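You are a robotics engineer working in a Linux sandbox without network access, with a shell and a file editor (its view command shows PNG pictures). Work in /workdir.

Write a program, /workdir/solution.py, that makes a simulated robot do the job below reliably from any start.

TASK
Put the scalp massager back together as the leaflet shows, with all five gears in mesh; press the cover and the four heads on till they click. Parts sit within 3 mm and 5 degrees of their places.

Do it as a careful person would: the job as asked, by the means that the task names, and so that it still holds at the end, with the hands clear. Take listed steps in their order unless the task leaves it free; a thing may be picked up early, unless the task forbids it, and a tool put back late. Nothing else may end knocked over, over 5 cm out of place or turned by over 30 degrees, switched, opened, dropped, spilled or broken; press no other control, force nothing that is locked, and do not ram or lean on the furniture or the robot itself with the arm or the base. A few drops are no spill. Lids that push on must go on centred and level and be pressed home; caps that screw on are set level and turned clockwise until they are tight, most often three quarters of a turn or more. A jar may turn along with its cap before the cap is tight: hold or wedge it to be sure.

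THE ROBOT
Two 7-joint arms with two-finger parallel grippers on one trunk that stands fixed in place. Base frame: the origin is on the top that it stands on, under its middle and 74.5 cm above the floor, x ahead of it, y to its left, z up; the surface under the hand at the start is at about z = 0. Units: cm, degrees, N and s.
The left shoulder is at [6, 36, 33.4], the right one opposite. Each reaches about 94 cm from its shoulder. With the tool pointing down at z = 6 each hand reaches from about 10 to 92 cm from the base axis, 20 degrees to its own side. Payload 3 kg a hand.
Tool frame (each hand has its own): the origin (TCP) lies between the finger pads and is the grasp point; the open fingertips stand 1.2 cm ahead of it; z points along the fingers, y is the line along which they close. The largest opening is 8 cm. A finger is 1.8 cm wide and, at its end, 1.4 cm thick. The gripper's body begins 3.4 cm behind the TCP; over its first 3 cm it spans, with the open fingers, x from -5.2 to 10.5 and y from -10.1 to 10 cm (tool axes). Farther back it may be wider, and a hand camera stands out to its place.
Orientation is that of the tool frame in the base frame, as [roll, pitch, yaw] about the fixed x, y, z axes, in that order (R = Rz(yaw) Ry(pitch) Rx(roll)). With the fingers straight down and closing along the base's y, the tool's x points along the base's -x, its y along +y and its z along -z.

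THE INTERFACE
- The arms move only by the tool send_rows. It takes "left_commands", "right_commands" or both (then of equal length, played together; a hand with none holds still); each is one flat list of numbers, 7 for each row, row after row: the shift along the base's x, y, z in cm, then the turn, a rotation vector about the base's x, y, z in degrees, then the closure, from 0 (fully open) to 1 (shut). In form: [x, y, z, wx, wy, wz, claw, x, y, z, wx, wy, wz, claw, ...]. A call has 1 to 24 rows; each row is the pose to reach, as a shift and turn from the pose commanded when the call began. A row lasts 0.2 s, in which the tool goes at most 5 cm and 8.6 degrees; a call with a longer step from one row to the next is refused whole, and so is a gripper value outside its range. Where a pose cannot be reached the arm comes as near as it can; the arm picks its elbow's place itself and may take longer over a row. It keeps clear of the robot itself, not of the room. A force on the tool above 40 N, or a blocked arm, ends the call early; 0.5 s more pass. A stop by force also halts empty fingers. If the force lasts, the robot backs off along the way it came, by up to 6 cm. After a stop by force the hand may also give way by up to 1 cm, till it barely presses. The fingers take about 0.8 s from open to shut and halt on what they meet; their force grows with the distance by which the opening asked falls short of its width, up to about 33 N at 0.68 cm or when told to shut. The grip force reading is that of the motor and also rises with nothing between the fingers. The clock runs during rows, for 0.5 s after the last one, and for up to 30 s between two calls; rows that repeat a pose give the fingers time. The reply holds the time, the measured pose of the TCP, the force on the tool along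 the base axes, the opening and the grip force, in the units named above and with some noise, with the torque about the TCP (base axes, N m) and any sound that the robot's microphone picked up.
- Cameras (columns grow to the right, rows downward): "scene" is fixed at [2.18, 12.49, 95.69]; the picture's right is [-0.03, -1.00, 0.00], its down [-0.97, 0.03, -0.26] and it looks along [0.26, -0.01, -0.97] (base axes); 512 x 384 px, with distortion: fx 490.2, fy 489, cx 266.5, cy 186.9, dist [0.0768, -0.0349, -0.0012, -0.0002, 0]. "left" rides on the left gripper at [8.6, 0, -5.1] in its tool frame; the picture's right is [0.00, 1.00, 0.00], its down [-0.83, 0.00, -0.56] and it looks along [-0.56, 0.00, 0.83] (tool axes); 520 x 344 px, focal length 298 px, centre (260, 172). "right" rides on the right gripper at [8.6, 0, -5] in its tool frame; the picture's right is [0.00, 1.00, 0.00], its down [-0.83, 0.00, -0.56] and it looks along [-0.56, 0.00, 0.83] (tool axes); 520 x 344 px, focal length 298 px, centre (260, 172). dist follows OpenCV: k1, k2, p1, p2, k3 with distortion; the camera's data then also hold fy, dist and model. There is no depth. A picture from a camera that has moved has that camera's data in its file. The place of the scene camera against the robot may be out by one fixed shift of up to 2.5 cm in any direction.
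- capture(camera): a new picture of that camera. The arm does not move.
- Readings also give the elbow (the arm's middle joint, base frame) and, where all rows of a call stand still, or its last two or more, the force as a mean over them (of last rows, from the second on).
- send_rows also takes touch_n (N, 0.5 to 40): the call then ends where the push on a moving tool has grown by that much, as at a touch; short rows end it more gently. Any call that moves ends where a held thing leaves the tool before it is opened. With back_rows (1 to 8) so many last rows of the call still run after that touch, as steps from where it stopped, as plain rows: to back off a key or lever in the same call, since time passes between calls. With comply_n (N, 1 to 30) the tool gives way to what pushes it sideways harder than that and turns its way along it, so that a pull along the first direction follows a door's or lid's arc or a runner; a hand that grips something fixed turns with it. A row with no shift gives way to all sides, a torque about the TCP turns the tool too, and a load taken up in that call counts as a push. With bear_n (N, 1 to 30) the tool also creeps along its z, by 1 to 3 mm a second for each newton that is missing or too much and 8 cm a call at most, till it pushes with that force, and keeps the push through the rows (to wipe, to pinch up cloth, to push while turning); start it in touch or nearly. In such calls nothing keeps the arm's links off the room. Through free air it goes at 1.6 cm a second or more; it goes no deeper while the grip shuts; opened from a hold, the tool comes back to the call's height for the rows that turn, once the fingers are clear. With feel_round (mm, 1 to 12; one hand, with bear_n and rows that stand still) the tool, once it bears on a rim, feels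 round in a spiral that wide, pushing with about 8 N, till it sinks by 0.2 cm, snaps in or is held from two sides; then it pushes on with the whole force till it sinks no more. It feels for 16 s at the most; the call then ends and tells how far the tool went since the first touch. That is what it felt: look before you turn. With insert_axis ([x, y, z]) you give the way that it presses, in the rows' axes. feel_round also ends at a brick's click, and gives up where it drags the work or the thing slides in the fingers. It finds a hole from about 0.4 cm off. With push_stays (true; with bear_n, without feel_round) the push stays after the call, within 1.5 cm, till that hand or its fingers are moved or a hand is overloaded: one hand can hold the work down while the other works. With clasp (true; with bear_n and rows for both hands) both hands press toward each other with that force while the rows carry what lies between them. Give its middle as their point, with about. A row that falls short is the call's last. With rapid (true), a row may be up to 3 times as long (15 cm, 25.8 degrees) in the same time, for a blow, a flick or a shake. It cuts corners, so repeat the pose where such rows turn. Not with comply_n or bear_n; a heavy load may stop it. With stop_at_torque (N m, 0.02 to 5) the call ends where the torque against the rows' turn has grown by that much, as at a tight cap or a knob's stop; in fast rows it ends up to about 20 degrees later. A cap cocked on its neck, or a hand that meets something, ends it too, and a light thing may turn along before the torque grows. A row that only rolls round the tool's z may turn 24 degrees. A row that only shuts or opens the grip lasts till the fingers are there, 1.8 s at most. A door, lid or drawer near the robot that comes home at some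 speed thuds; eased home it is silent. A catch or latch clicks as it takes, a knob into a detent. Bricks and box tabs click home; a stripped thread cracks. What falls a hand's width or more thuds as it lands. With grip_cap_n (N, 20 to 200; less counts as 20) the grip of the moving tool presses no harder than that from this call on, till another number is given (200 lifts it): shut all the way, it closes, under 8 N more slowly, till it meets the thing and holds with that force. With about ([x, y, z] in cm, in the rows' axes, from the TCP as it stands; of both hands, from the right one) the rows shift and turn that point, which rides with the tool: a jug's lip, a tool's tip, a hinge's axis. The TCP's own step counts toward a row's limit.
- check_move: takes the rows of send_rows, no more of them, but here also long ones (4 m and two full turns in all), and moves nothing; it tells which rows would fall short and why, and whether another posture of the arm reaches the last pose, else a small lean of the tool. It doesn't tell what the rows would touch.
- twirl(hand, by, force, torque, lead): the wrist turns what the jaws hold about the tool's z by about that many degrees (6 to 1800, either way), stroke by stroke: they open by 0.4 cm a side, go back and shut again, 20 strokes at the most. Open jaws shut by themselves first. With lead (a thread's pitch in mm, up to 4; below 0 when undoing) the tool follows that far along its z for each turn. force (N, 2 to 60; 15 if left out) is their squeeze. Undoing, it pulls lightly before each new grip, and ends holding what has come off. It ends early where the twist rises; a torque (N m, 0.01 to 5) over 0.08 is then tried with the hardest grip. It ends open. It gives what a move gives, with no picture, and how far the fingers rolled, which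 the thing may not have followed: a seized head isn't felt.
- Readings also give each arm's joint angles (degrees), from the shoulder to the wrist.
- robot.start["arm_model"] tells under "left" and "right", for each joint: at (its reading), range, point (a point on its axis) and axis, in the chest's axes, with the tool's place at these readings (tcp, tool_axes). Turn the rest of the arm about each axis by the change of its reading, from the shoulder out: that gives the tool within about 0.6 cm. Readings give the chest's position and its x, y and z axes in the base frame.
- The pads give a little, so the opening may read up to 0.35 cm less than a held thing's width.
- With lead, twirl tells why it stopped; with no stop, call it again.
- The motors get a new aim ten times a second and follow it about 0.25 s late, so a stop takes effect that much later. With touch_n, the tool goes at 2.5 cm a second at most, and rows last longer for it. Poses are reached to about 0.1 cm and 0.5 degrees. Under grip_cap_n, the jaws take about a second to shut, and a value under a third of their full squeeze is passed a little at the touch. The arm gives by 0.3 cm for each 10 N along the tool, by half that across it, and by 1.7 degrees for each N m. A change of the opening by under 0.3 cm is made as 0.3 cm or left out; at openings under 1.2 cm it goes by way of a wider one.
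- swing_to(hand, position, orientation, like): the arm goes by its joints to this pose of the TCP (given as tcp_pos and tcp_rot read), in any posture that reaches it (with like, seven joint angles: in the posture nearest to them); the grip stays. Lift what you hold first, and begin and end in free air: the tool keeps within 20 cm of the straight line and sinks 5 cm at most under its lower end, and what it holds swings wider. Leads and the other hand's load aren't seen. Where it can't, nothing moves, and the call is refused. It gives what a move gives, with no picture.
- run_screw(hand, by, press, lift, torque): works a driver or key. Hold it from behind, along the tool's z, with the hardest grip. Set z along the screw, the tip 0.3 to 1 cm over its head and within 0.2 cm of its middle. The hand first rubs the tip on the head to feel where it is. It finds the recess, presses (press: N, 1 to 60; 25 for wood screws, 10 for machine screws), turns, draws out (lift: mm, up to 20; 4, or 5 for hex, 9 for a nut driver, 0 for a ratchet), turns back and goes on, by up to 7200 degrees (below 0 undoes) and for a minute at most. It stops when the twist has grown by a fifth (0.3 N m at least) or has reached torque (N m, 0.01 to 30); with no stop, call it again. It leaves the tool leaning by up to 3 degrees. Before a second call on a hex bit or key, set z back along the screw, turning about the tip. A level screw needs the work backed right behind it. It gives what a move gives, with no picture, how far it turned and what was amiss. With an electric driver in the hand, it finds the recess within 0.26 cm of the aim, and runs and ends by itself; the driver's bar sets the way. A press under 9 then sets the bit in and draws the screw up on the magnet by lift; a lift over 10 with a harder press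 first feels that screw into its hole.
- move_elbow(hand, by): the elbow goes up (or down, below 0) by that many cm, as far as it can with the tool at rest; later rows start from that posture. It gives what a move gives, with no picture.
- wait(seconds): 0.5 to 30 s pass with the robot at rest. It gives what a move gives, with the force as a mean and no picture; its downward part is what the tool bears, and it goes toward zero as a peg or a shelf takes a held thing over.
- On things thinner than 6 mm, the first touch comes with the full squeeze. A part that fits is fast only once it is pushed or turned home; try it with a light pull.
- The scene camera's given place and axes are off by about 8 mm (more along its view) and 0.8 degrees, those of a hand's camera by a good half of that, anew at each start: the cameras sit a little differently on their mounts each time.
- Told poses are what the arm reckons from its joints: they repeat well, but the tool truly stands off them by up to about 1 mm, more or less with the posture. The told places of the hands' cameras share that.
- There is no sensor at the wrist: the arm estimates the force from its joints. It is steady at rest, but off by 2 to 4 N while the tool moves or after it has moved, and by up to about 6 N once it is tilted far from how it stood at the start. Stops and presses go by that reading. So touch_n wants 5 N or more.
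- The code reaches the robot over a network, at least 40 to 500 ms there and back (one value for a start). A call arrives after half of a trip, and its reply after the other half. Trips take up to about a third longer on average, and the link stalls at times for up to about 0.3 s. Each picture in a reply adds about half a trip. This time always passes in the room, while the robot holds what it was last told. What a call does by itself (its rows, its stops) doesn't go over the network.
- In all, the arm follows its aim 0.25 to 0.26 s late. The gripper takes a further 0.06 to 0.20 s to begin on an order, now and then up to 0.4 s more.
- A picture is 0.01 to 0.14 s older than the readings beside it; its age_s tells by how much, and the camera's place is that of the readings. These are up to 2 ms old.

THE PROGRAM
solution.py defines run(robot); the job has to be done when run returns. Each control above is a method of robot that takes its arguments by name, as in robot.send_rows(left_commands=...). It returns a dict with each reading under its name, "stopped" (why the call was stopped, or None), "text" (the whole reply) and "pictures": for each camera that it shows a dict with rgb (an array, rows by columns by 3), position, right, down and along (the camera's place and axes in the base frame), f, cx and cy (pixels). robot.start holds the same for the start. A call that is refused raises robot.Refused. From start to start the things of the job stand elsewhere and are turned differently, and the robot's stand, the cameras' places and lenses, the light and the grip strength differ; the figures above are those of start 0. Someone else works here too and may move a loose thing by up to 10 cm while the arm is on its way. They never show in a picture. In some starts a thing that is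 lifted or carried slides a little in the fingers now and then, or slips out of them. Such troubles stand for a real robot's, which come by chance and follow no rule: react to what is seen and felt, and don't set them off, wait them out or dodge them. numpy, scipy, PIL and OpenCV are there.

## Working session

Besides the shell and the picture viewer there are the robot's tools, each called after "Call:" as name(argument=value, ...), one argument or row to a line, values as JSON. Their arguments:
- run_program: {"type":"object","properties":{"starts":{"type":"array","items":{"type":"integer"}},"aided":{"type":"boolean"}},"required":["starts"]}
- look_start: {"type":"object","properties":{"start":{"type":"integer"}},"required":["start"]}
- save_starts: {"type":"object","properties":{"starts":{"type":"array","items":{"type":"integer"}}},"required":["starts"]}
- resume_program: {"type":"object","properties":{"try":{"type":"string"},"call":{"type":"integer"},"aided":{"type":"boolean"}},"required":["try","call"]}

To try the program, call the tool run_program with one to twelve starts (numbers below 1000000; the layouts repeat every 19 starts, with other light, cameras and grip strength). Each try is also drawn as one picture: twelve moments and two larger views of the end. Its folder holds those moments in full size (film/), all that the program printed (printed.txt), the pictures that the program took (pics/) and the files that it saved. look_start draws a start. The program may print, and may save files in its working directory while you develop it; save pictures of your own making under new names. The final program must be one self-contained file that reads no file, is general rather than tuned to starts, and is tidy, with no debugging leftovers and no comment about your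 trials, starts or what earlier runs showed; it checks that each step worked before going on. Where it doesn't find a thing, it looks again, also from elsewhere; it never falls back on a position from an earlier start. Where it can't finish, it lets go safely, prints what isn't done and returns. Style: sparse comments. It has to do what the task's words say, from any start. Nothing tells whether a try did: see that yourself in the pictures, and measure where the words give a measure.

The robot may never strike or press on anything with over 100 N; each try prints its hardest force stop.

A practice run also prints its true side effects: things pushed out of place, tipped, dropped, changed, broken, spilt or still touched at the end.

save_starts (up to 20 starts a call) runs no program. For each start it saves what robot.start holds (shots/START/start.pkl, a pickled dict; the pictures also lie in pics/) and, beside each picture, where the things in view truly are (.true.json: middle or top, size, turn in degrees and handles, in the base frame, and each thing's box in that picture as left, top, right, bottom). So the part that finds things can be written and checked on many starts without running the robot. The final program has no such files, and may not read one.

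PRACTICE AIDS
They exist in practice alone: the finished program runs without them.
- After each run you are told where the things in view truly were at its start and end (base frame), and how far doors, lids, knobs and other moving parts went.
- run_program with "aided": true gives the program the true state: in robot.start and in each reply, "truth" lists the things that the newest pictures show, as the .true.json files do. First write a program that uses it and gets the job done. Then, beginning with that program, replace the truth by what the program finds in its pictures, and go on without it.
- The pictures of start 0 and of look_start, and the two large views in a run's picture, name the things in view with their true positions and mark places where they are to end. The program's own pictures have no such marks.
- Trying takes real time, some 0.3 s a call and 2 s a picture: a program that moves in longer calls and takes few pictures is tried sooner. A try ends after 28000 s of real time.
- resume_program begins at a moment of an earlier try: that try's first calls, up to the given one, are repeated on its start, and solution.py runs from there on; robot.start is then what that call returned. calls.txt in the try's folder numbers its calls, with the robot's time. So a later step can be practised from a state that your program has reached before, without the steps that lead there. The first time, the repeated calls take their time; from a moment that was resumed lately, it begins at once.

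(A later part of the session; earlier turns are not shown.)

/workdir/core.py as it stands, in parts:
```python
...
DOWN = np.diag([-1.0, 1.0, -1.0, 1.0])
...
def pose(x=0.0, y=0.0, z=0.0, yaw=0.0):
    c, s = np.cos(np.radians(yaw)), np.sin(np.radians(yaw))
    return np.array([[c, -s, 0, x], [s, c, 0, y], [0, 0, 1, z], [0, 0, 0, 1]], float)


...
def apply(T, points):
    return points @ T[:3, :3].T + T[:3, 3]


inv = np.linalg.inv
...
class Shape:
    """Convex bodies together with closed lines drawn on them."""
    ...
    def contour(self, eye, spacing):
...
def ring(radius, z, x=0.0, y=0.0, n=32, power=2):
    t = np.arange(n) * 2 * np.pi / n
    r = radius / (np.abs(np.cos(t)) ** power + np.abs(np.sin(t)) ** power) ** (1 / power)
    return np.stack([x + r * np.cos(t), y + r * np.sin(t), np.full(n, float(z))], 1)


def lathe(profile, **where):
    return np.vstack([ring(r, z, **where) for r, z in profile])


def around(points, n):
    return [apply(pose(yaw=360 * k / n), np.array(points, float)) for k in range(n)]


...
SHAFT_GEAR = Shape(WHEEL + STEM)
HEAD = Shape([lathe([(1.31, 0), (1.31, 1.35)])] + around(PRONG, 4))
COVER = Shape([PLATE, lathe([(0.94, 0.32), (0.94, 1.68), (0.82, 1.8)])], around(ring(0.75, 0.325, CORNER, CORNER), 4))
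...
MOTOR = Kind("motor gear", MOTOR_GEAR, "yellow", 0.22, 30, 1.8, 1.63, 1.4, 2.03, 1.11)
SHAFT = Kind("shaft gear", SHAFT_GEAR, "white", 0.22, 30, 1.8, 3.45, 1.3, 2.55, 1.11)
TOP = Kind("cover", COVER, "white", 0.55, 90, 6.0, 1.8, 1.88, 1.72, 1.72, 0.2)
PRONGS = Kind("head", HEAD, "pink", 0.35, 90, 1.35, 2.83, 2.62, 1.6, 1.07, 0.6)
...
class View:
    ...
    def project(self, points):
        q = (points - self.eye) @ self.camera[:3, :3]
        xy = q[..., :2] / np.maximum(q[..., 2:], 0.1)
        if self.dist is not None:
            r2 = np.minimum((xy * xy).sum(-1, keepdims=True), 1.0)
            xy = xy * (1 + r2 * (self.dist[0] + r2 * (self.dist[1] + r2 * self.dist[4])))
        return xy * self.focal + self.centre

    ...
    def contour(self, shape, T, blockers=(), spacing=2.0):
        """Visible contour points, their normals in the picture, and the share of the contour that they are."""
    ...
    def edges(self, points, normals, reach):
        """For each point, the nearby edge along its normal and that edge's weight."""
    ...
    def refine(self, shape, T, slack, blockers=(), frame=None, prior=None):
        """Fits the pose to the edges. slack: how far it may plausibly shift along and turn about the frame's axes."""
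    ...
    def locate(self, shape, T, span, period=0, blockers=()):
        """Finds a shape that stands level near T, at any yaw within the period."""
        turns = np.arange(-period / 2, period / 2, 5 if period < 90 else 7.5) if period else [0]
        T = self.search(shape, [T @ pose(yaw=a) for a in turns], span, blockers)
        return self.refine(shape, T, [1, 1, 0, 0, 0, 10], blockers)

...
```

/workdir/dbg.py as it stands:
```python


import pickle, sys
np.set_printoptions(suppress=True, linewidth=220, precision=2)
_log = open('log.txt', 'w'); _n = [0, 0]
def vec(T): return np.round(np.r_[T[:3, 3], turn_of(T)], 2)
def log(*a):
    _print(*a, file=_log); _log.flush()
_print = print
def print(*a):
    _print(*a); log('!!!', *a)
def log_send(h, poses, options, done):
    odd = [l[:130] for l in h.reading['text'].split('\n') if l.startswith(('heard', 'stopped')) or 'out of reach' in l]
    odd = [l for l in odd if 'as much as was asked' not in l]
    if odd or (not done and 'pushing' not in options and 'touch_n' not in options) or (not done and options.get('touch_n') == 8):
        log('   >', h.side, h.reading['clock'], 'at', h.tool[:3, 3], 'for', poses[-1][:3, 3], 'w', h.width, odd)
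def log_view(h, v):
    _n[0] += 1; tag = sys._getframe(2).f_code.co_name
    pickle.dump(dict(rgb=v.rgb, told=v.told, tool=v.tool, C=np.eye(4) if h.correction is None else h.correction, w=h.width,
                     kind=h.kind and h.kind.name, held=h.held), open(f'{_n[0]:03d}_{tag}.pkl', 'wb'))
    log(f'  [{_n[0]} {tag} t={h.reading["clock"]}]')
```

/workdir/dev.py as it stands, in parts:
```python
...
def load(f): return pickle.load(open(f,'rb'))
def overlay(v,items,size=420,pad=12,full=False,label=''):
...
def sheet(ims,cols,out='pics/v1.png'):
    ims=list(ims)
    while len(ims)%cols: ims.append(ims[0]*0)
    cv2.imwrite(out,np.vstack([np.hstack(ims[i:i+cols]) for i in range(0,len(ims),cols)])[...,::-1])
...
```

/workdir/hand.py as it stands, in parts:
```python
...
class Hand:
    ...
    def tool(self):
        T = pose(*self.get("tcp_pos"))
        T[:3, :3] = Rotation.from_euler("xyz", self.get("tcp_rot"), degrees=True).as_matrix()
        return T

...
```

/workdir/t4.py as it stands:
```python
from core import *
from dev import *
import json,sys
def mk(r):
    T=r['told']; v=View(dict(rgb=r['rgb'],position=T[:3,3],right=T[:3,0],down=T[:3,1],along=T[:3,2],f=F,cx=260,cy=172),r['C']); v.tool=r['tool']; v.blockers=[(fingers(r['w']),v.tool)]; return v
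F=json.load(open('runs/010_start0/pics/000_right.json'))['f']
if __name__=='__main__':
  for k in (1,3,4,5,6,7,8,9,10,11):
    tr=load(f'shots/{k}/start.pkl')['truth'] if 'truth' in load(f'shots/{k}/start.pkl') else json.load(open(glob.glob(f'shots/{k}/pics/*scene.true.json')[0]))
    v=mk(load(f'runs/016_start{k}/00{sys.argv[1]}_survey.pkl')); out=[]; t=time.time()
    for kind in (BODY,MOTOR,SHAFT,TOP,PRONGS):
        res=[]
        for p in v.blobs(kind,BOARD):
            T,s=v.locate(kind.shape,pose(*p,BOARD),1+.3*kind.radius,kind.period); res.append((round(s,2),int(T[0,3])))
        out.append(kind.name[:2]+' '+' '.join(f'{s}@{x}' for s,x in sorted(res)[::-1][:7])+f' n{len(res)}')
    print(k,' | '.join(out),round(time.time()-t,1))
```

```bash
cd /workdir; sed -n '/\[12 /,/\[16 /p' runs/018_start1/log.txt | cut -c1-260 | sed 's/  */ /g'; sed -n '/\[50 /,/\[55 /p;/\[64 /,/\[68 /p' runs/018_start1/log.txt | cut -c1-160 | sed 's/  */ /g'; cat > t6.py <<'EOF'
from t4 import *
K={k.name:k for k in (MOTOR,SHAFT,TOP,PRONGS)}
def pic(run,n): 
    r=load(glob.glob(f'runs/{run}/{n:03d}_*.pkl')[0]); v=mk(r); v.r=r; return v
if __name__=='__main__':
  ims=[]
  for run,n,p in (('018_start1',13,(37.4,26.9,.95,-1)),('018_start2',19,(44.1,27.5,.95,22))):
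    v=pic(run,n); ims.append(overlay(v,[(SHAFT_GEAR,pose(*p),[])],size=520,full=True))
  v=pic('018_start2',46); ims.append(overlay(v,[(COVER,v.tool@DOWN@pose(-.11,-.14,-1.73,4.37),[])],size=520,full=True))
  sheet([i[80:440] for i in ims],3)
EOF
OMP_NUM_THREADS=1 python3 t6.py
```

```text
 [12 fetch t=75.4]
 found [37.28 26.92 0.95 0. -0. -1.52] 0.5
 [13 fetch t=80.0]
 found [ 37.58 27.17 0.95 0. -0. -17.14] 0.0
!!! Trying again: the shaft gear is not where it was.
 [14 survey t=86.1]
survey [35.02 14.36 0.95 0. 0. -1.64] leaflet [55.24 13.68 0.95 0. 0. -0.94] [('s', 33.0, 30.8), ('s', 37.7, 34.3), ('s', 45.0, 26.6), ('s', 45.2, 34.0), ('c', 45.2, -2.0), ('h', 27.6, -5.0), ('h', 27.7, 2.0), ('h', 34.6, -5.2), ('h', 34.7, 1.8)]
shaft gear right [ 44.97 26.56 0.95 -0. -0. -10.53] yaw 13
 [15 fetch t=90.9]
 found [44.77 26.82 0.95 -0. -0. -9.96] 0.55
 [16 fetch t=95.6]
 [50 fetch t=313.6]
 found [34.89 1.94 0.95 -0. 0. 37.97] 0.68
 [51 fetch t=318.4]
 held [ -0. 0.04 -1.66 -0. 0. -43.8 ] 0.52 free [-0.03 -0.01 -0.04 -0.8 2.12 -1.28] 0.56 w 2.51
 [52 hover t=324.0]
 held [ -0.01 0.06 -1.66 -0. 0. -41.63] 0.69 free [-0.04 -0.01 -0.02 -0.56 2.35 -1.92] 0.75 w 2.51
 housing [35.14 14.66 0.95 0. -0. -0.57] 0.7
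 hover 3.5700000000000003 off [-0.1 -0.17 0.01 0.12 -0.33 2.18]
 [53 hover t=326.2]
 held [ 0.02 0.02 -1.66 -0. 0. -45.76] 0.69 free [-0.08 -0.01 -0.03 -0.57 2.32 1.27] 0.71 w 2.51
 housing [35.07 14.6 0.95 0. -0. -0.49] 0.68
 hover 1.4700000000000002 off [ 0.17 0.1 0.01 -0.01 -0.2 -3.87]
 [54 hover t=328.3]
 held [ 0.02 0.03 -1.66 -0. 0. -45.39] 0.69 free [-0.08 -0.02 -0.02 -0.63 2.21 1.76] 0.71 w 2.51
 housing [35.07 14.6 0.95 0. 0. -0.7 ] 0.74
 hover 1.4700000000000002 off [-0.03 0.05 -0. 0.01 -0.24 0.42]
 down 0.76 off [0.07 0.01]
 > right 342.9 at [37.44 16.8 8.57] for [37.46 16.73 8.14] w 2.51 ['heard: snap']
 press [ 0.6 1.2 10.4] True [37.44 16.8 8.57]
 [55 inspect t=349.4]
 [64 fetch t=413.2]
 held [ 0.06 0.05 -1.61 -0. 0. -41.47] 0.51 free [-0.09 -0.04 0.05 0.72 2.23 -2.22] 0.59 w 2.55
 [65 hover t=418.7]
 held [ 0.05 0.06 -1.61 0. 0. -40.92] 0.61 free [-0.08 -0.02 0.01 0.33 2.99 -2.35] 0.66 w 2.55
 housing [35.2 14.55 0.95 0. 0. -0.75] 0.79
 hover 3.5700000000000003 off [0.02 0.07 0.08 0.34 0.1 0.09]
 [66 hover t=420.9]
 held [ 0.06 0.05 -1.61 0. 0. -41.49] 0.61 free [-0.1 -0.03 0.02 0.31 3.04 -1.79] 0.65 w 2.55
 housing [35.05 14.55 0.95 0. 0. -0.76] 0.69
 hover 1.4700000000000002 off [ 0.21 0.05 0.04 0.31 0.13 -0.48]
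 down 0.84 off [ 0.12 -0.01]
 down 0.54 off [ 0.07 -0.03]
 > right 438.2 at [32.73 12.16 8.63] for [32.76 12.12 8.34] w 2.55 ['heard: snap']
 press [ 0.1 -0.1 5.6] True [32.73 12.16 8.63]
 [67 inspect t=444.6]
 housing [35.18 14.55 0.95 0. 0. -0.6 ] 0.78
 inspect [-0.05 0.07 0.01 0.41 2.64 -3.86] 0.74
head right [27.57 -4.97 0.95 -0. -0. 17.77] yaw 153
 [68 fetch t=450.0]
```

View /workdir/pics/v1.png

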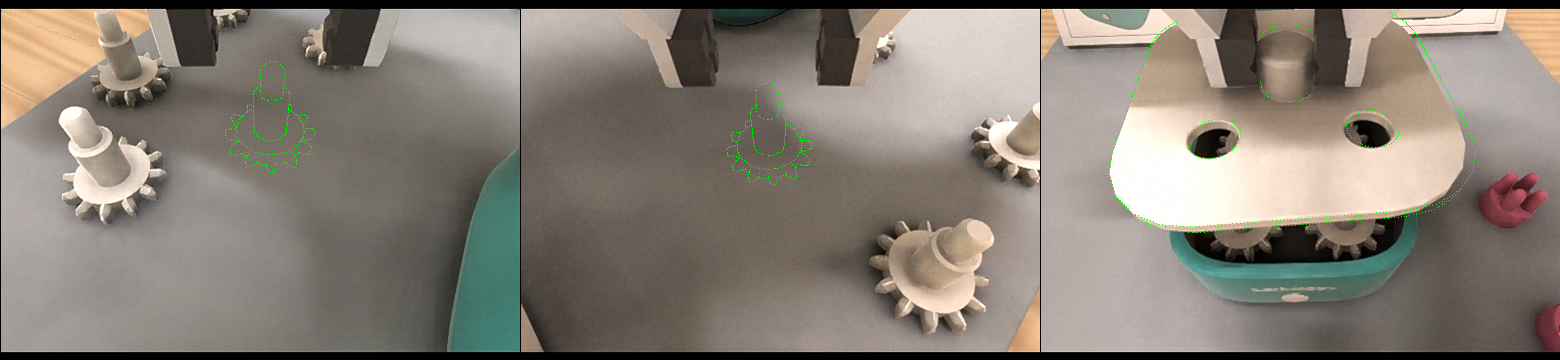

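```bash
cd /workdir; cat > t7.py <<'EOF'
from t6 import *
ims=[]
for run,n in (('018_start1',52),('018_start1',53),('018_start1',66),('018_start6',47),('018_start3',53),('018_start5',53)):
    v=pic(run,n); 
    if v.r['kind']!='head': print('skip',run,n,v.r['kind']); continue
    T,s=v.locate(HEAD,v.tool@v.r['held'],.3,90); print(vec(DOWN@inv(v.tool)@T),s)
    ims.append(overlay(v,[(HEAD,T,[])],size=500))
sheet(ims,3)
EOF
OMP_NUM_THREADS=1 python3 t7.py
```

```text
[ -0.01    0.059  -1.656   0.012  -0.    -41.932] 0.7005828693129463
[  0.024   0.022  -1.656   0.011  -0.004 -45.841] 0.6897454756516354
[  0.11   -0.017  -1.609   0.     -0.003 -48.968] 0.6239018884438212
skip 018_start6 47 None
skip 018_start3 53 None
skip 018_start5 53 None
```

View /workdir/pics/v1.png

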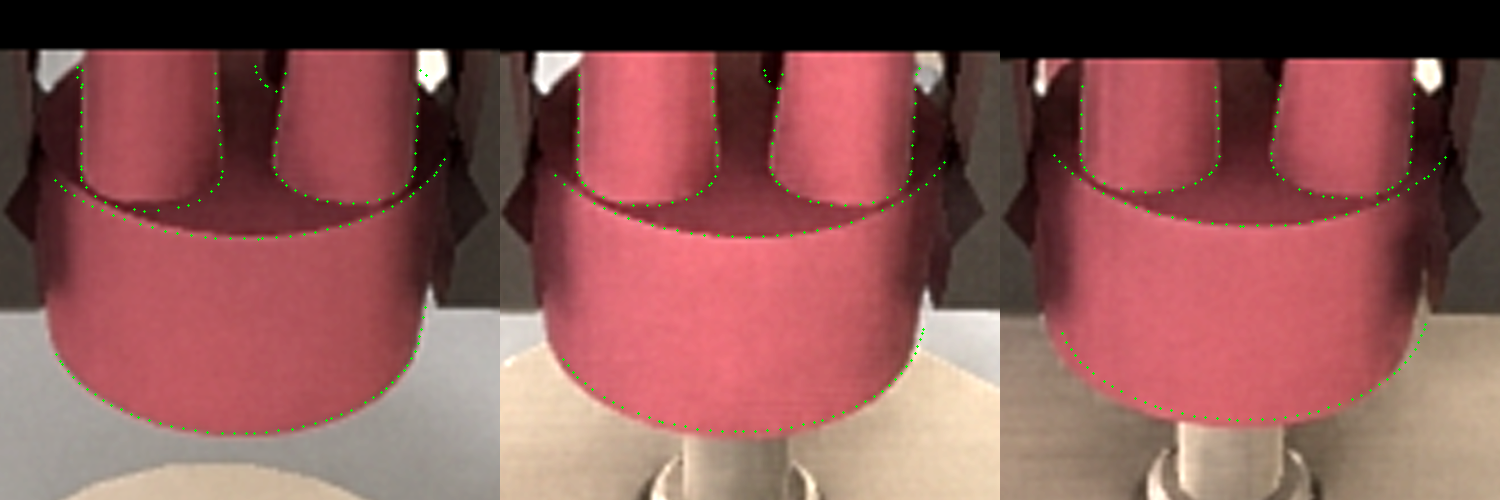

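```bash
cd /workdir; cat > ds.py <<'EOF'
from t6 import *
import re
def nums(s): return [float(x) for x in re.findall(r'-?\d+\.?\d*(?:e-?\d+)?',s)]
def carries(pattern):
    out=[]
    for f in sorted(glob.glob(f'runs/{pattern}*/log.txt')):
        run=f.split('/')[1]; c=None
        for l in open(f):
            t=l.strip()
            m=re.match(r'(motor gear|shaft gear|cover|head) (right|left)',t)
            if m: c=dict(run=run,kind=K[m[1]],pre=[],held=[],insp=[]); out.append(c)
            if t.startswith('['): n=int(t[1:].split()[0])
            if c is None: continue
            if t.startswith('found'): q=nums(t); c['pre'].append((n,pose(*q[:3],q[5])))
            if t.startswith('held'): c['held'].append(n)
            if t.startswith('housing'): q=nums(t); c['H']=pose(*q[:3],q[5])
            if t.startswith('inspect'): c['insp'].append(n)
    return [c for c in out if len(c['held'])>1]
EOF
cat > t8.py <<'EOF'
from ds import *
from scipy.optimize import least_squares
cs=[c for c in carries('01[78]') if c['kind'] is PRONGS]
# joint model fit on pre-grasp views and held views
def model(p):
    rb,rt,h,ch,x0,x1,r0,r1,top=p
    t=top-2.83
    pr=np.vstack([ring(r,z,x=x,n=20) for r,z,x in ((r0,h,x0),(r1,2.43+t,x1),(r1*.866,2.63+t,x1),(r1*.5,2.776+t,x1),(.03,top,x1))])
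    return Shape([lathe([(rb-ch,0),(rb,ch),(rt,h)])]+around(pr,4))
p=np.array([1.31,1.31,1.35,.02,.81,.81,.42,.33,2.83])
items=[]
for c in cs[::2]:
    n,T=c['pre'][-1]; v=pic(c['run'],n); items.append([v,T])
    v=pic(c['run'],c['held'][0]); Tg=inv(v.tool)@T; v=pic(c['run'],c['held'][1]); items.append([v,v.tool@Tg])
from scipy.spatial import cKDTree
for it in range(5):
    sh=model(p); A=[];b=[]; sc=[]
    for I in items:
        v=I[0]; T,s=v.refine(sh,I[1],[1,1,.05,0,0,10]); I[1]=T; sc.append(s)
        pts,nr,_=v.contour(sh,T); tg,w=v.edges(pts,nr,2.5); uv=v.project(pts); r=((tg-uv)*nr).sum(1)
        J=[]
        for k in range(len(p)):
            q=p.copy(); q[k]+=.02
            if (k,it) not in globals().setdefault('cache',{}): cache[k,it]=model(q)
            u2=v.project(v.contour(cache[k,it],T,spacing=.5)[0]); j=cKDTree(u2).query(uv)[1]; J.append(np.clip(((u2[j]-uv)*nr).sum(1),-1.2,1.2)/.02)
        J=np.array(J).T; loc=apply(inv(T),pts)
        P=np.array([((v.project(apply(T@pose(*d),loc))-uv)*nr).sum(1)/.01 for d in .01*np.eye(4)]).T
        W=np.sqrt(w/(1+(r/1.0)**2))[:,None]; J=J*W;P=P*W;r=r*W[:,0]
        P=np.vstack([P,[0,0,1/.02,0]]);J=np.vstack([J,np.zeros(len(p))]);r=np.append(r,-(0)/.02)
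        Q=np.eye(len(r))-P@np.linalg.pinv(P); A.append(Q@J); b.append(Q@r)
    A=np.vstack(A+[np.eye(len(p))*20]);b=np.concatenate(b+[np.zeros(len(p))]); d=np.linalg.lstsq(A,b,rcond=None)[0]; print(np.mean(sc[::2]).round(3),np.mean(sc[1::2]).round(3),p,b.std().round(3)); p=p+d; p[3]=max(p[3],.01)
print(p)
EOF
OMP_NUM_THREADS=1 python3 t8.py
```

```text
0.658 0.671 [1.31 1.31 1.35 0.02 0.81 0.81 0.42 0.33 2.83] 0.438
0.666 0.686 [1.307 1.289 1.367 0.01  0.803 0.802 0.416 0.325 2.854] 0.382
0.669 0.694 [1.306 1.277 1.377 0.017 0.799 0.799 0.413 0.325 2.867] 0.372
0.668 0.693 [1.306 1.268 1.388 0.032 0.797 0.798 0.411 0.325 2.879] 0.369
0.669 0.695 [1.306 1.264 1.395 0.043 0.796 0.798 0.411 0.325 2.887] 0.368
[1.306 1.261 1.403 0.053 0.795 0.798 0.41  0.325 2.894]
```

```bash
cd /workdir && ls && cat build.sh && wc -l core.py hand.py job.py dbg.py && cat core.py
```

```text
C0.npy
C2.npy
__pycache__
an.py
build.sh
cal0.npy
cal2.npy
calb0.npy
calb2.npy
core.py
core_old.py
crop.py
dbg.py
dev.py
ds.py
exp.py
exp2.py
exp3.py
exp4.py
g1.py
g2.py
g3.py
g4.py
geo.py
hand.py
hand_old.py
job.py
l1
l2
lib.py
mont.py
pics
pk.py
runs
sh1.py
shape.py
shots
sol_v1.py
solution.py
start0
t1.py
t2.py
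t3.py
t4.py
t5.py
t6.py
t7.py
t8.py
#!/bin/bash
cd /workdir
if [ "$1" = final ]; then cat core.py hand.py job.py | grep -v '#DBG' > solution.py; else cat core.py hand.py job.py dbg.py $2 > solution.py; fi
python3 -m py_compile solution.py && wc -l solution.py
  404 core.py
  102 hand.py
  349 job.py
   21 dbg.py
  876 total
"""Assembles the scalp massager: motor gear, four shaft gears, cover, four heads. Units: cm, degrees, N."""
from dataclasses import dataclass

import cv2
import numpy as np
from scipy.optimize import least_squares
from scipy.spatial import ConvexHull
from scipy.spatial.transform import Rotation

BOARD = 0.95     # top of the work board
RIM = 5.28       # heights over the housing's foot
FLOOR = 3.53
PIN_TIP = 4.64
PITCH = 3.25     # from the middle pin to the others
TRAVEL = 13.0    # the TCP's height on its way
DOWN = np.diag([-1.0, 1.0, -1.0, 1.0])


# ---------------------------------------------------------------- poses

def pose(x=0.0, y=0.0, z=0.0, yaw=0.0):
    c, s = np.cos(np.radians(yaw)), np.sin(np.radians(yaw))
    return np.array([[c, -s, 0, x], [s, c, 0, y], [0, 0, 1, z], [0, 0, 0, 1]], float)


def rigid(shift, turn):
    T = pose(*shift)
    T[:3, :3] = Rotation.from_rotvec(turn, degrees=True).as_matrix()
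    return T


def apply(T, points):
    return points @ T[:3, :3].T + T[:3, 3]


inv = np.linalg.inv
norm = np.linalg.norm


def yaw_of(T):
    return np.degrees(np.arctan2(T[1, 0] - T[0, 1], T[0, 0] + T[1, 1]))


def turn_of(T):
    return Rotation.from_matrix(T[:3, :3]).as_rotvec(degrees=True)


def distance(A, B):
    return norm(A[:3, 3] - B[:3, 3])


def tilt_of(T):
    return np.degrees(np.arccos(np.clip(T[2, 2], -1, 1)))


def wrap(angle, period=360):
    return (angle + period / 2) % period - period / 2


def heading(yaw):
    return pose(yaw=yaw)[:3, 0]


def upright(position, yaw):
    """Tool pose with the fingers down and the camera looking along yaw."""
    return pose(*position, yaw) @ DOWN


# ---------------------------------------------------------------- shapes

class Solid:
    """A convex body that knows its outline and what it hides."""

    def __init__(self, points):
        hull = ConvexHull(points)
        faces = hull.equations
        self.planes = np.unique(faces.round(6), axis=0)
        edges = np.array([(corners[k - 1], corners[k - 2], i, j)
                          for i, (corners, beside) in enumerate(zip(hull.simplices, hull.neighbors))
                          for k, j in enumerate(beside) if i < j])
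        self.ends = points[edges[:, :2]]
        self.faces = faces[edges[:, 2:]]
        self.sharp = (self.faces[:, 0, :3] * self.faces[:, 1, :3]).sum(1) < 0.2
        self.middle = points.mean(0)
        self.radius = norm(points - self.middle, axis=1).max()

    def outline(self, eye):
        front = self.faces @ np.append(eye, 1) > 0
        return self.ends[(front[:, 0] != front[:, 1]) | (front.all(1) & self.sharp)]

    def hides(self, points, eye, grow):
        rays = points - eye
        near = norm(np.cross(rays, self.middle - eye), axis=1) < (self.radius + 0.5) * norm(rays, axis=1)
        a = points[near] @ self.planes[:, :3].T + self.planes[:, 3] - grow
        b = self.planes @ np.append(eye, 1) - grow
        t = a / (a - b + 1e-12)
        enter = np.where((a > 0) & (b <= 0), t, 0).max(1)
        leave = np.where((a <= 0) & (b > 0), t, 1).min(1)
        near[near] = (enter < leave) & ~((a > 0) & (b > 0)).any(1)
        return near


class Shape:
    """Convex bodies together with closed lines drawn on them."""

    def __init__(self, clouds, loops=()):
        self.clouds, self.loops = list(clouds), list(loops)
        self.solids = [Solid(c) for c in self.clouds]

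    def hides(self, points, eye, grow):
        hidden = np.zeros(len(points), bool)
        for solid in self.solids:
            hidden[~hidden] = solid.hides(points[~hidden], eye, grow)
        return hidden

    def contour(self, eye, spacing):
        ends = np.vstack([s.outline(eye) for s in self.solids]
                         + [np.stack([p, np.roll(p, -1, 0)], 1) for p in self.loops])
        along = ends[:, 1] - ends[:, 0]
        length = norm(along, axis=1)
        total = np.cumsum(length)
        at = np.arange(spacing / 2, total[-1], spacing)
        i = np.searchsorted(total, at)
        tangents = along[i] / length[i, None]
        points = ends[i, 1] - tangents * (total[i] - at)[:, None]
        seen = ~self.hides(points, eye, -0.01)
        return points[seen], tangents[seen]


def ring(radius, z, x=0.0, y=0.0, n=32, power=2):
    t = np.arange(n) * 2 * np.pi / n
    r = radius / (np.abs(np.cos(t)) ** power + np.abs(np.sin(t)) ** power) ** (1 / power)
    return np.stack([x + r * np.cos(t), y + r * np.sin(t), np.full(n, float(z))], 1)


def lathe(profile, **where):
    return np.vstack([ring(r, z, **where) for r, z in profile])


def around(points, n):
    return [apply(pose(yaw=360 * k / n), np.array(points, float)) for k in range(n)]


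def box(xs, ys, zs):
    return np.array([[x, y, z] for x in xs for y in ys for z in zs], float)


CORNER = PITCH / np.sqrt(2)
TOOTH = np.vstack([box([x], [-w, w], [0.16, 0.49]) for x, w in ((1.2, 0.2), (1.55, 0.16), (1.8, 0.07))]
                  + [box([1.2, 1.7], [0], [0.03, 0.62])])
WHEEL = [lathe([(1.35, 0), (1.35, 0.65)])] + around(TOOTH, 12)
STEM = [lathe([(0.65, 0.65), (0.65, 2.32), (0.57, 2.4)]), lathe([(0.4, 2.4), (0.4, 3.33), (0.28, 3.45)])]
PRONG = lathe([(0.42, 1.35), (0.33, 2.43), (0.286, 2.63), (0.166, 2.776), (0.03, 2.83)], x=0.81, n=20)
PLATE = np.vstack(around([[2.575, 2.575, z] + 2.5 * heading(a) for a in range(0, 91, 18) for z in (0, 0.32)], 4))
SHELL = lathe([(4.5, 0), (4.93, 0.65), (5.2, 5.18), (5.1, RIM)], n=80, power=4)
MOUTH = ring(4.7, RIM + 0.001, n=80, power=4)

MOTOR_GEAR = Shape(WHEEL + [lathe([(0.7, 0.65), (0.7, 1.55), (0.62, 1.63)])])
SHAFT_GEAR = Shape(WHEEL + STEM)
HEAD = Shape([lathe([(1.31, 0), (1.31, 1.35)])] + around(PRONG, 4))
COVER = Shape([PLATE, lathe([(0.94, 0.32), (0.94, 1.68), (0.82, 1.8)])], around(ring(0.75, 0.325, CORNER, CORNER), 4))
LID = Shape([c + [0, 0, RIM] for c in COVER.clouds], [c + [0, 0, RIM] for c in COVER.loops])
HOUSING = Shape([SHELL], [MOUTH])
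OPENING = Shape([], [MOUTH])
WALL = Shape(np.vstack([ring(r, z, n=24, power=4)[[k - 1, k]] for r in (4.7, 5.2) for z in (0, RIM)]) for k in range(24))


def fingers(width):
    half = width / 2
    tip = box([-0.9, 0.9], [half, half + 1.4], [-0.8, 1.2])
    root = np.vstack([box([-0.9, 0.9], [half + 0.5, half + 1.4], [-0.8]), box([-1.1, 1.1], [half + 1.2, half + 2.8], [-3.4])])
    return Shape(around(tip, 2) + around(root, 2))


@dataclass(frozen=True)
class Kind:
    name: str
    shape: Shape
    colour: str
    match: float        # least score of a sighting
    period: float       # its symmetry about the upright
    radius: float
    height: float
    width: float = 0    # where the fingers take it
    grasp: float = 0    # height of the TCP over its foot
    entry: float = 0    # how far over its seat it meets its pin or peg
    catch: float = 0    # how far over its seat its catch begins


BODY = Kind("housing", HOUSING, "teal", 0.5, 90, 6.0, RIM)
MOTOR = Kind("motor gear", MOTOR_GEAR, "yellow", 0.22, 30, 1.8, 1.63, 1.4, 2.03, 1.11)
SHAFT = Kind("shaft gear", SHAFT_GEAR, "white", 0.22, 30, 1.8, 3.45, 1.3, 2.55, 1.11)
TOP = Kind("cover", COVER, "white", 0.55, 90, 6.0, 1.8, 1.88, 1.72, 1.72, 0.2)
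PRONGS = Kind("head", HEAD, "pink", 0.35, 90, 1.35, 2.83, 2.62, 1.6, 1.07, 0.6)


# ---------------------------------------------------------------- pictures

def sample(image, uv, method=cv2.INTER_LINEAR):
    uv = uv.astype(np.float32)
    return cv2.remap(image, uv[..., 0], uv[..., 1], method, borderMode=cv2.BORDER_CONSTANT)


def told_pose(picture):
    T = pose(*picture["position"])
    T[:3, :3] = Rotation.from_matrix(np.array([picture[k] for k in ("right", "down", "along")]).T).as_matrix()
    return T


class View:
    """One picture with its camera; finds known shapes in it by their edges."""

    def __init__(self, picture, correction=np.eye(4)):
        self.rgb = np.ascontiguousarray(picture["rgb"], np.uint8)
        self.told = told_pose(picture)
        self.correct(correction)
        self.focal = np.array([picture["f"], picture.get("fy") or picture["f"]])
        self.centre = np.array([picture["cx"], picture["cy"]]) - 0.5
        dist = picture.get("dist")
        self.dist = None if dist is None else np.array(dist, float)
        self.blockers = []
        self.light = cv2.GaussianBlur((self.rgb.astype(np.float32) / 255) ** 2.2, (0, 0), 0.7)
        level = cv2.GaussianBlur(self.light, (0, 0), 2.5)
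        level = level + level.mean(2, keepdims=True) + 0.03
        gx, gy = (cv2.Sobel(self.light, -1, *d, ksize=1) / level for d in ((1, 0), (0, 1)))
        tensor = np.dstack([(gx * gx - gy * gy).sum(2), (2 * gx * gy).sum(2), (gx * gx + gy * gy).sum(2)])
        tensor = cv2.GaussianBlur(tensor, (0, 0), 0.7)
        self.grain = tensor[..., :2] / (tensor[..., 2:] + 0.005 + 2 * np.median(tensor[..., 2]))

    def correct(self, correction):
        self.camera = self.told @ correction
        self.eye = self.camera[:3, 3]

    def project(self, points):
        q = (points - self.eye) @ self.camera[:3, :3]
        xy = q[..., :2] / np.maximum(q[..., 2:], 0.1)
        if self.dist is not None:
            r2 = np.minimum((xy * xy).sum(-1, keepdims=True), 1.0)
            xy = xy * (1 + r2 * (self.dist[0] + r2 * (self.dist[1] + r2 * self.dist[4])))
        return xy * self.focal + self.centre

    def inside(self, uv, margin=4):
        return ((uv >= margin) & (uv < np.array(self.rgb.shape[1::-1]) - margin)).all(-1)

    def hidden(self, points, blockers=()):
        hidden = np.zeros(len(points), bool)
        for shape, T in [*self.blockers, *blockers]:
            hidden |= shape.hides(apply(inv(T), points), apply(inv(T), self.eye), 0.08)
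        return hidden

    def pixel(self, point):
        """Size of a pixel at that point."""
        return max((point - self.eye) @ self.camera[:3, 2], 1.0) / self.focal[0]

    def contour(self, shape, T, blockers=(), spacing=2.0):
        """Visible contour points, their normals in the picture, and the share of the contour that they are."""
        points, tangents = shape.contour(apply(inv(T), self.eye), spacing * self.pixel(T[:3, 3]))
        points = apply(T, points)
        uv = self.project(points)
        along = self.project(points + 0.01 * tangents @ T[:3, :3].T) - uv
        length = norm(along, axis=1)
        normals = along[:, ::-1] * [1, -1] / (length[:, None] + 1e-12)
        seen = self.inside(uv) & ~self.hidden(points, blockers)
        keep = seen & (length > 0.3 * np.median(length))
        return points[keep], normals[keep], seen.mean()

    def agreement(self, points, normals):
        """How well the picture's edges run along the contour: near 0 by chance, 1 at best."""
        doubled = np.stack([normals[:, 0] ** 2 - normals[:, 1] ** 2, 2 * normals[:, 0] * normals[:, 1]], 1)
        return (sample(self.grain, self.project(points)) * doubled).sum(-1).mean(-1)

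    def score(self, shape, T, blockers=()):
        points, normals, share = self.contour(shape, T, blockers)
        return float(self.agreement(points[None], normals)[0]) if share > 0.15 and len(points) > 20 else 0.0

    def search(self, shape, starts, span, blockers=(), axes=((1, 0, 0), (0, 1, 0))):
        """The best match among the start poses, each shifted by up to span along both axes."""
        best, found = -1.0, starts[0]
        step = max(1.5 * self.pixel(found[:3, 3]), span / 24)
        ticks = np.arange(-int(span / step), int(span / step) + 1) * step
        shifts = np.stack(np.meshgrid(ticks, ticks), -1).reshape(-1, 2) @ np.array(axes, float)
        for T in starts:
            points, normals, _ = self.contour(shape, T, blockers)
            if len(points) > 20:
                few = slice(None, None, 1 + len(points) // 200)
                scores = self.agreement(points[few] + shifts[:, None], normals[few])
                if scores.max() > best:
                    best, found = scores.max(), pose(*shifts[scores.argmax()]) @ T
        return found

    def edges(self, points, normals, reach):
        """For each point, the nearby edge along its normal and that edge's weight."""
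        offsets = np.arange(-reach - 1, reach + 1.01, 0.5)
        uv = self.project(points)
        line = uv[:, None] + offsets[:, None] * normals[:, None]
        aside = (normals[:, ::-1] * [0.8, -0.8])[:, None]
        profile = sum(sample(self.light, line + k * aside, cv2.INTER_CUBIC) for k in (-1, 0, 1)) / 3
        level = profile.mean(1, keepdims=True)
        slope = norm((profile[:, 2:] - profile[:, :-2]) / (level + level.mean(2, keepdims=True) + 0.03), axis=2)
        a, b, c = slope[:, :-2], slope[:, 1:-1], slope[:, 2:]
        offsets = offsets[2:-2]
        peak = (b >= a) & (b > c)
        pick = np.arange(len(uv)), (peak * b * np.exp(-(offsets / reach) ** 2)).argmax(1)
        a, b, c = a[pick], b[pick], c[pick]
        offset = offsets[pick[1]] + 0.25 * np.clip((a - c) / (a - 2 * b + c - 1e-9), -1, 1)
        return uv + offset[:, None] * normals, peak[pick] * b ** 2 / (b ** 2 + 0.06 ** 2)

    def refine(self, shape, T, slack, blockers=(), frame=None, prior=None):
        """Fits the pose to the edges. slack: how far it may plausibly shift along and turn about the frame's axes."""
        frame = pose(*T[:3, 3]) if frame is None else frame
        slack = np.maximum(slack, 1e-4)
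        prior = T if prior is None else prior
        change = inv(frame) @ T @ inv(prior) @ frame
        x = np.append(change[:3, 3], turn_of(change))

        def moved(x):
            return frame @ rigid(x[:3], x[3:]) @ inv(frame) @ prior

        for reach in (3.5, 2.5, 1.5, 1.5):
            points, normals, _ = self.contour(shape, moved(x), blockers)
            if len(points) < 20:
                break
            targets, weights = self.edges(points, normals, reach)
            local = apply(inv(moved(x)), points)

            def misfit(x):
                return ((self.project(apply(moved(x), local)) - targets) * normals).sum(1)

            slopes = np.stack([misfit(x + d) - misfit(x) for d in 1e-3 * np.eye(6)], 1) / 1e-3
            for _ in range(4):
                r = misfit(x)
                w = 0.5 * weights / (1 + (r / (0.3 * reach)) ** 2)
                x = x - np.linalg.solve(slopes.T * w @ slopes + np.diag(slack ** -2.0), slopes.T @ (w * r) + x / slack ** 2)
        return moved(x), self.score(shape, moved(x), blockers)

    def locate(self, shape, T, span, period=0, blockers=()):
        """Finds a shape that stands level near T, at any yaw within the period."""
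        turns = np.arange(-period / 2, period / 2, 5 if period < 90 else 7.5) if period else [0]
        T = self.search(shape, [T @ pose(yaw=a) for a in turns], span, blockers)
        return self.refine(shape, T, [1, 1, 0, 0, 0, 10], blockers)

    def ground(self, uv, z):
        ray = self.camera[:3, :3] @ np.append((uv - self.centre) / self.focal, 1)
        return self.eye + ray * (z - self.eye[2]) / min(ray[2], -0.05)

    def blobs(self, kind, z):
        """Places where a patch of about the kind's colour and size lies at that height."""
        r, g, b = cv2.split(cv2.GaussianBlur(self.rgb.astype(np.float32), (0, 0), 1.2))
        tint = {"teal": np.minimum(g, b) - r, "yellow": np.minimum(r, g) - b,
                "pink": r - g - np.maximum(g - b, 0)}.get(kind.colour)
        if tint is None:
            tint, levels = np.minimum(np.minimum(r, g), b), np.geomspace(50, 250, 28)
        else:
            tint, levels = tint / (r + g + b + 30), np.arange(0.08, 0.36, 0.03)
        found = []
        for level in levels:
            _, _, boxes, _ = cv2.connectedComponentsWithStats((tint > level).astype(np.uint8))
            for left, top, w, h, area in boxes[1:][boxes[1:, 4] > 60]:
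                point = self.ground(np.array([left + w / 2, top + h / 2]), z + kind.height / 2)
                size = np.array([w, h]) * self.pixel(point) / (2 * kind.radius)
                if 0.6 < size.max() < 1.7 and size.min() > 0.3 and area > 0.15 * w * h:
                    found.append(point[:2])
        places = []
        while found:
            near = norm(np.array(found)[:, None] - found, axis=2) < 0.6 * kind.radius
            group = near[near.sum(1).argmax()]
            if group.sum() > 1:
                places.append(np.median(np.array(found)[group], axis=0))
            found = [p for p, taken in zip(found, group) if not taken]
        return places

    def white_wall(self, frame):
        """Where, going along the frame's x, the surface ends at something white: the leaflet's foot."""
        ahead = np.arange(7, 40, 0.25)
        points = apply(frame, box(ahead, np.linspace(-14, 14, 29), [0]))
        white = sample(self.rgb, self.project(points)[None])[0].min(1)
        white = np.ma.masked_array(white, self.hidden(points)).reshape(len(ahead), -1)
        level = np.log(np.ma.median(white, axis=1).filled(255) + 20)
        rise = level[4:] - level[:-4]
        return frame @ pose(ahead[np.argmax(rise > min(0.15, 0.8 * rise.max())) + 3])


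def calibrate(views, shape, housing):
    """The camera's true place on the hand, from views of the housing from several sides."""
    x = np.array([0, 0, 0, 0, 0, 0, housing[0, 3], housing[1, 3], yaw_of(housing)], float)
    seen = []
    for view, T in views:
        points, normals, _ = view.contour(shape, T, spacing=4)
        seen.append((view, apply(inv(T), points), normals, *view.edges(points, normals, 2.0)))

    def misfit(x):
        rows = [x[:6] / 0.5]
        for view, local, normals, targets, weights in seen:
            view.correct(rigid(x[:3], x[3:6]))
            uv = view.project(apply(pose(x[6], x[7], housing[2, 3], x[8]), local))
            rows.append(weights * ((uv - targets) * normals).sum(1))
        return np.concatenate(rows)

    for scale in (5.0, 0.5):
        result = least_squares(misfit, x, loss="soft_l1", f_scale=scale)
        x = result.x
    return rigid(x[:3], x[3:6]), pose(x[6], x[7], housing[2, 3], x[8]), np.percentile(np.abs(result.fun), 70)
```

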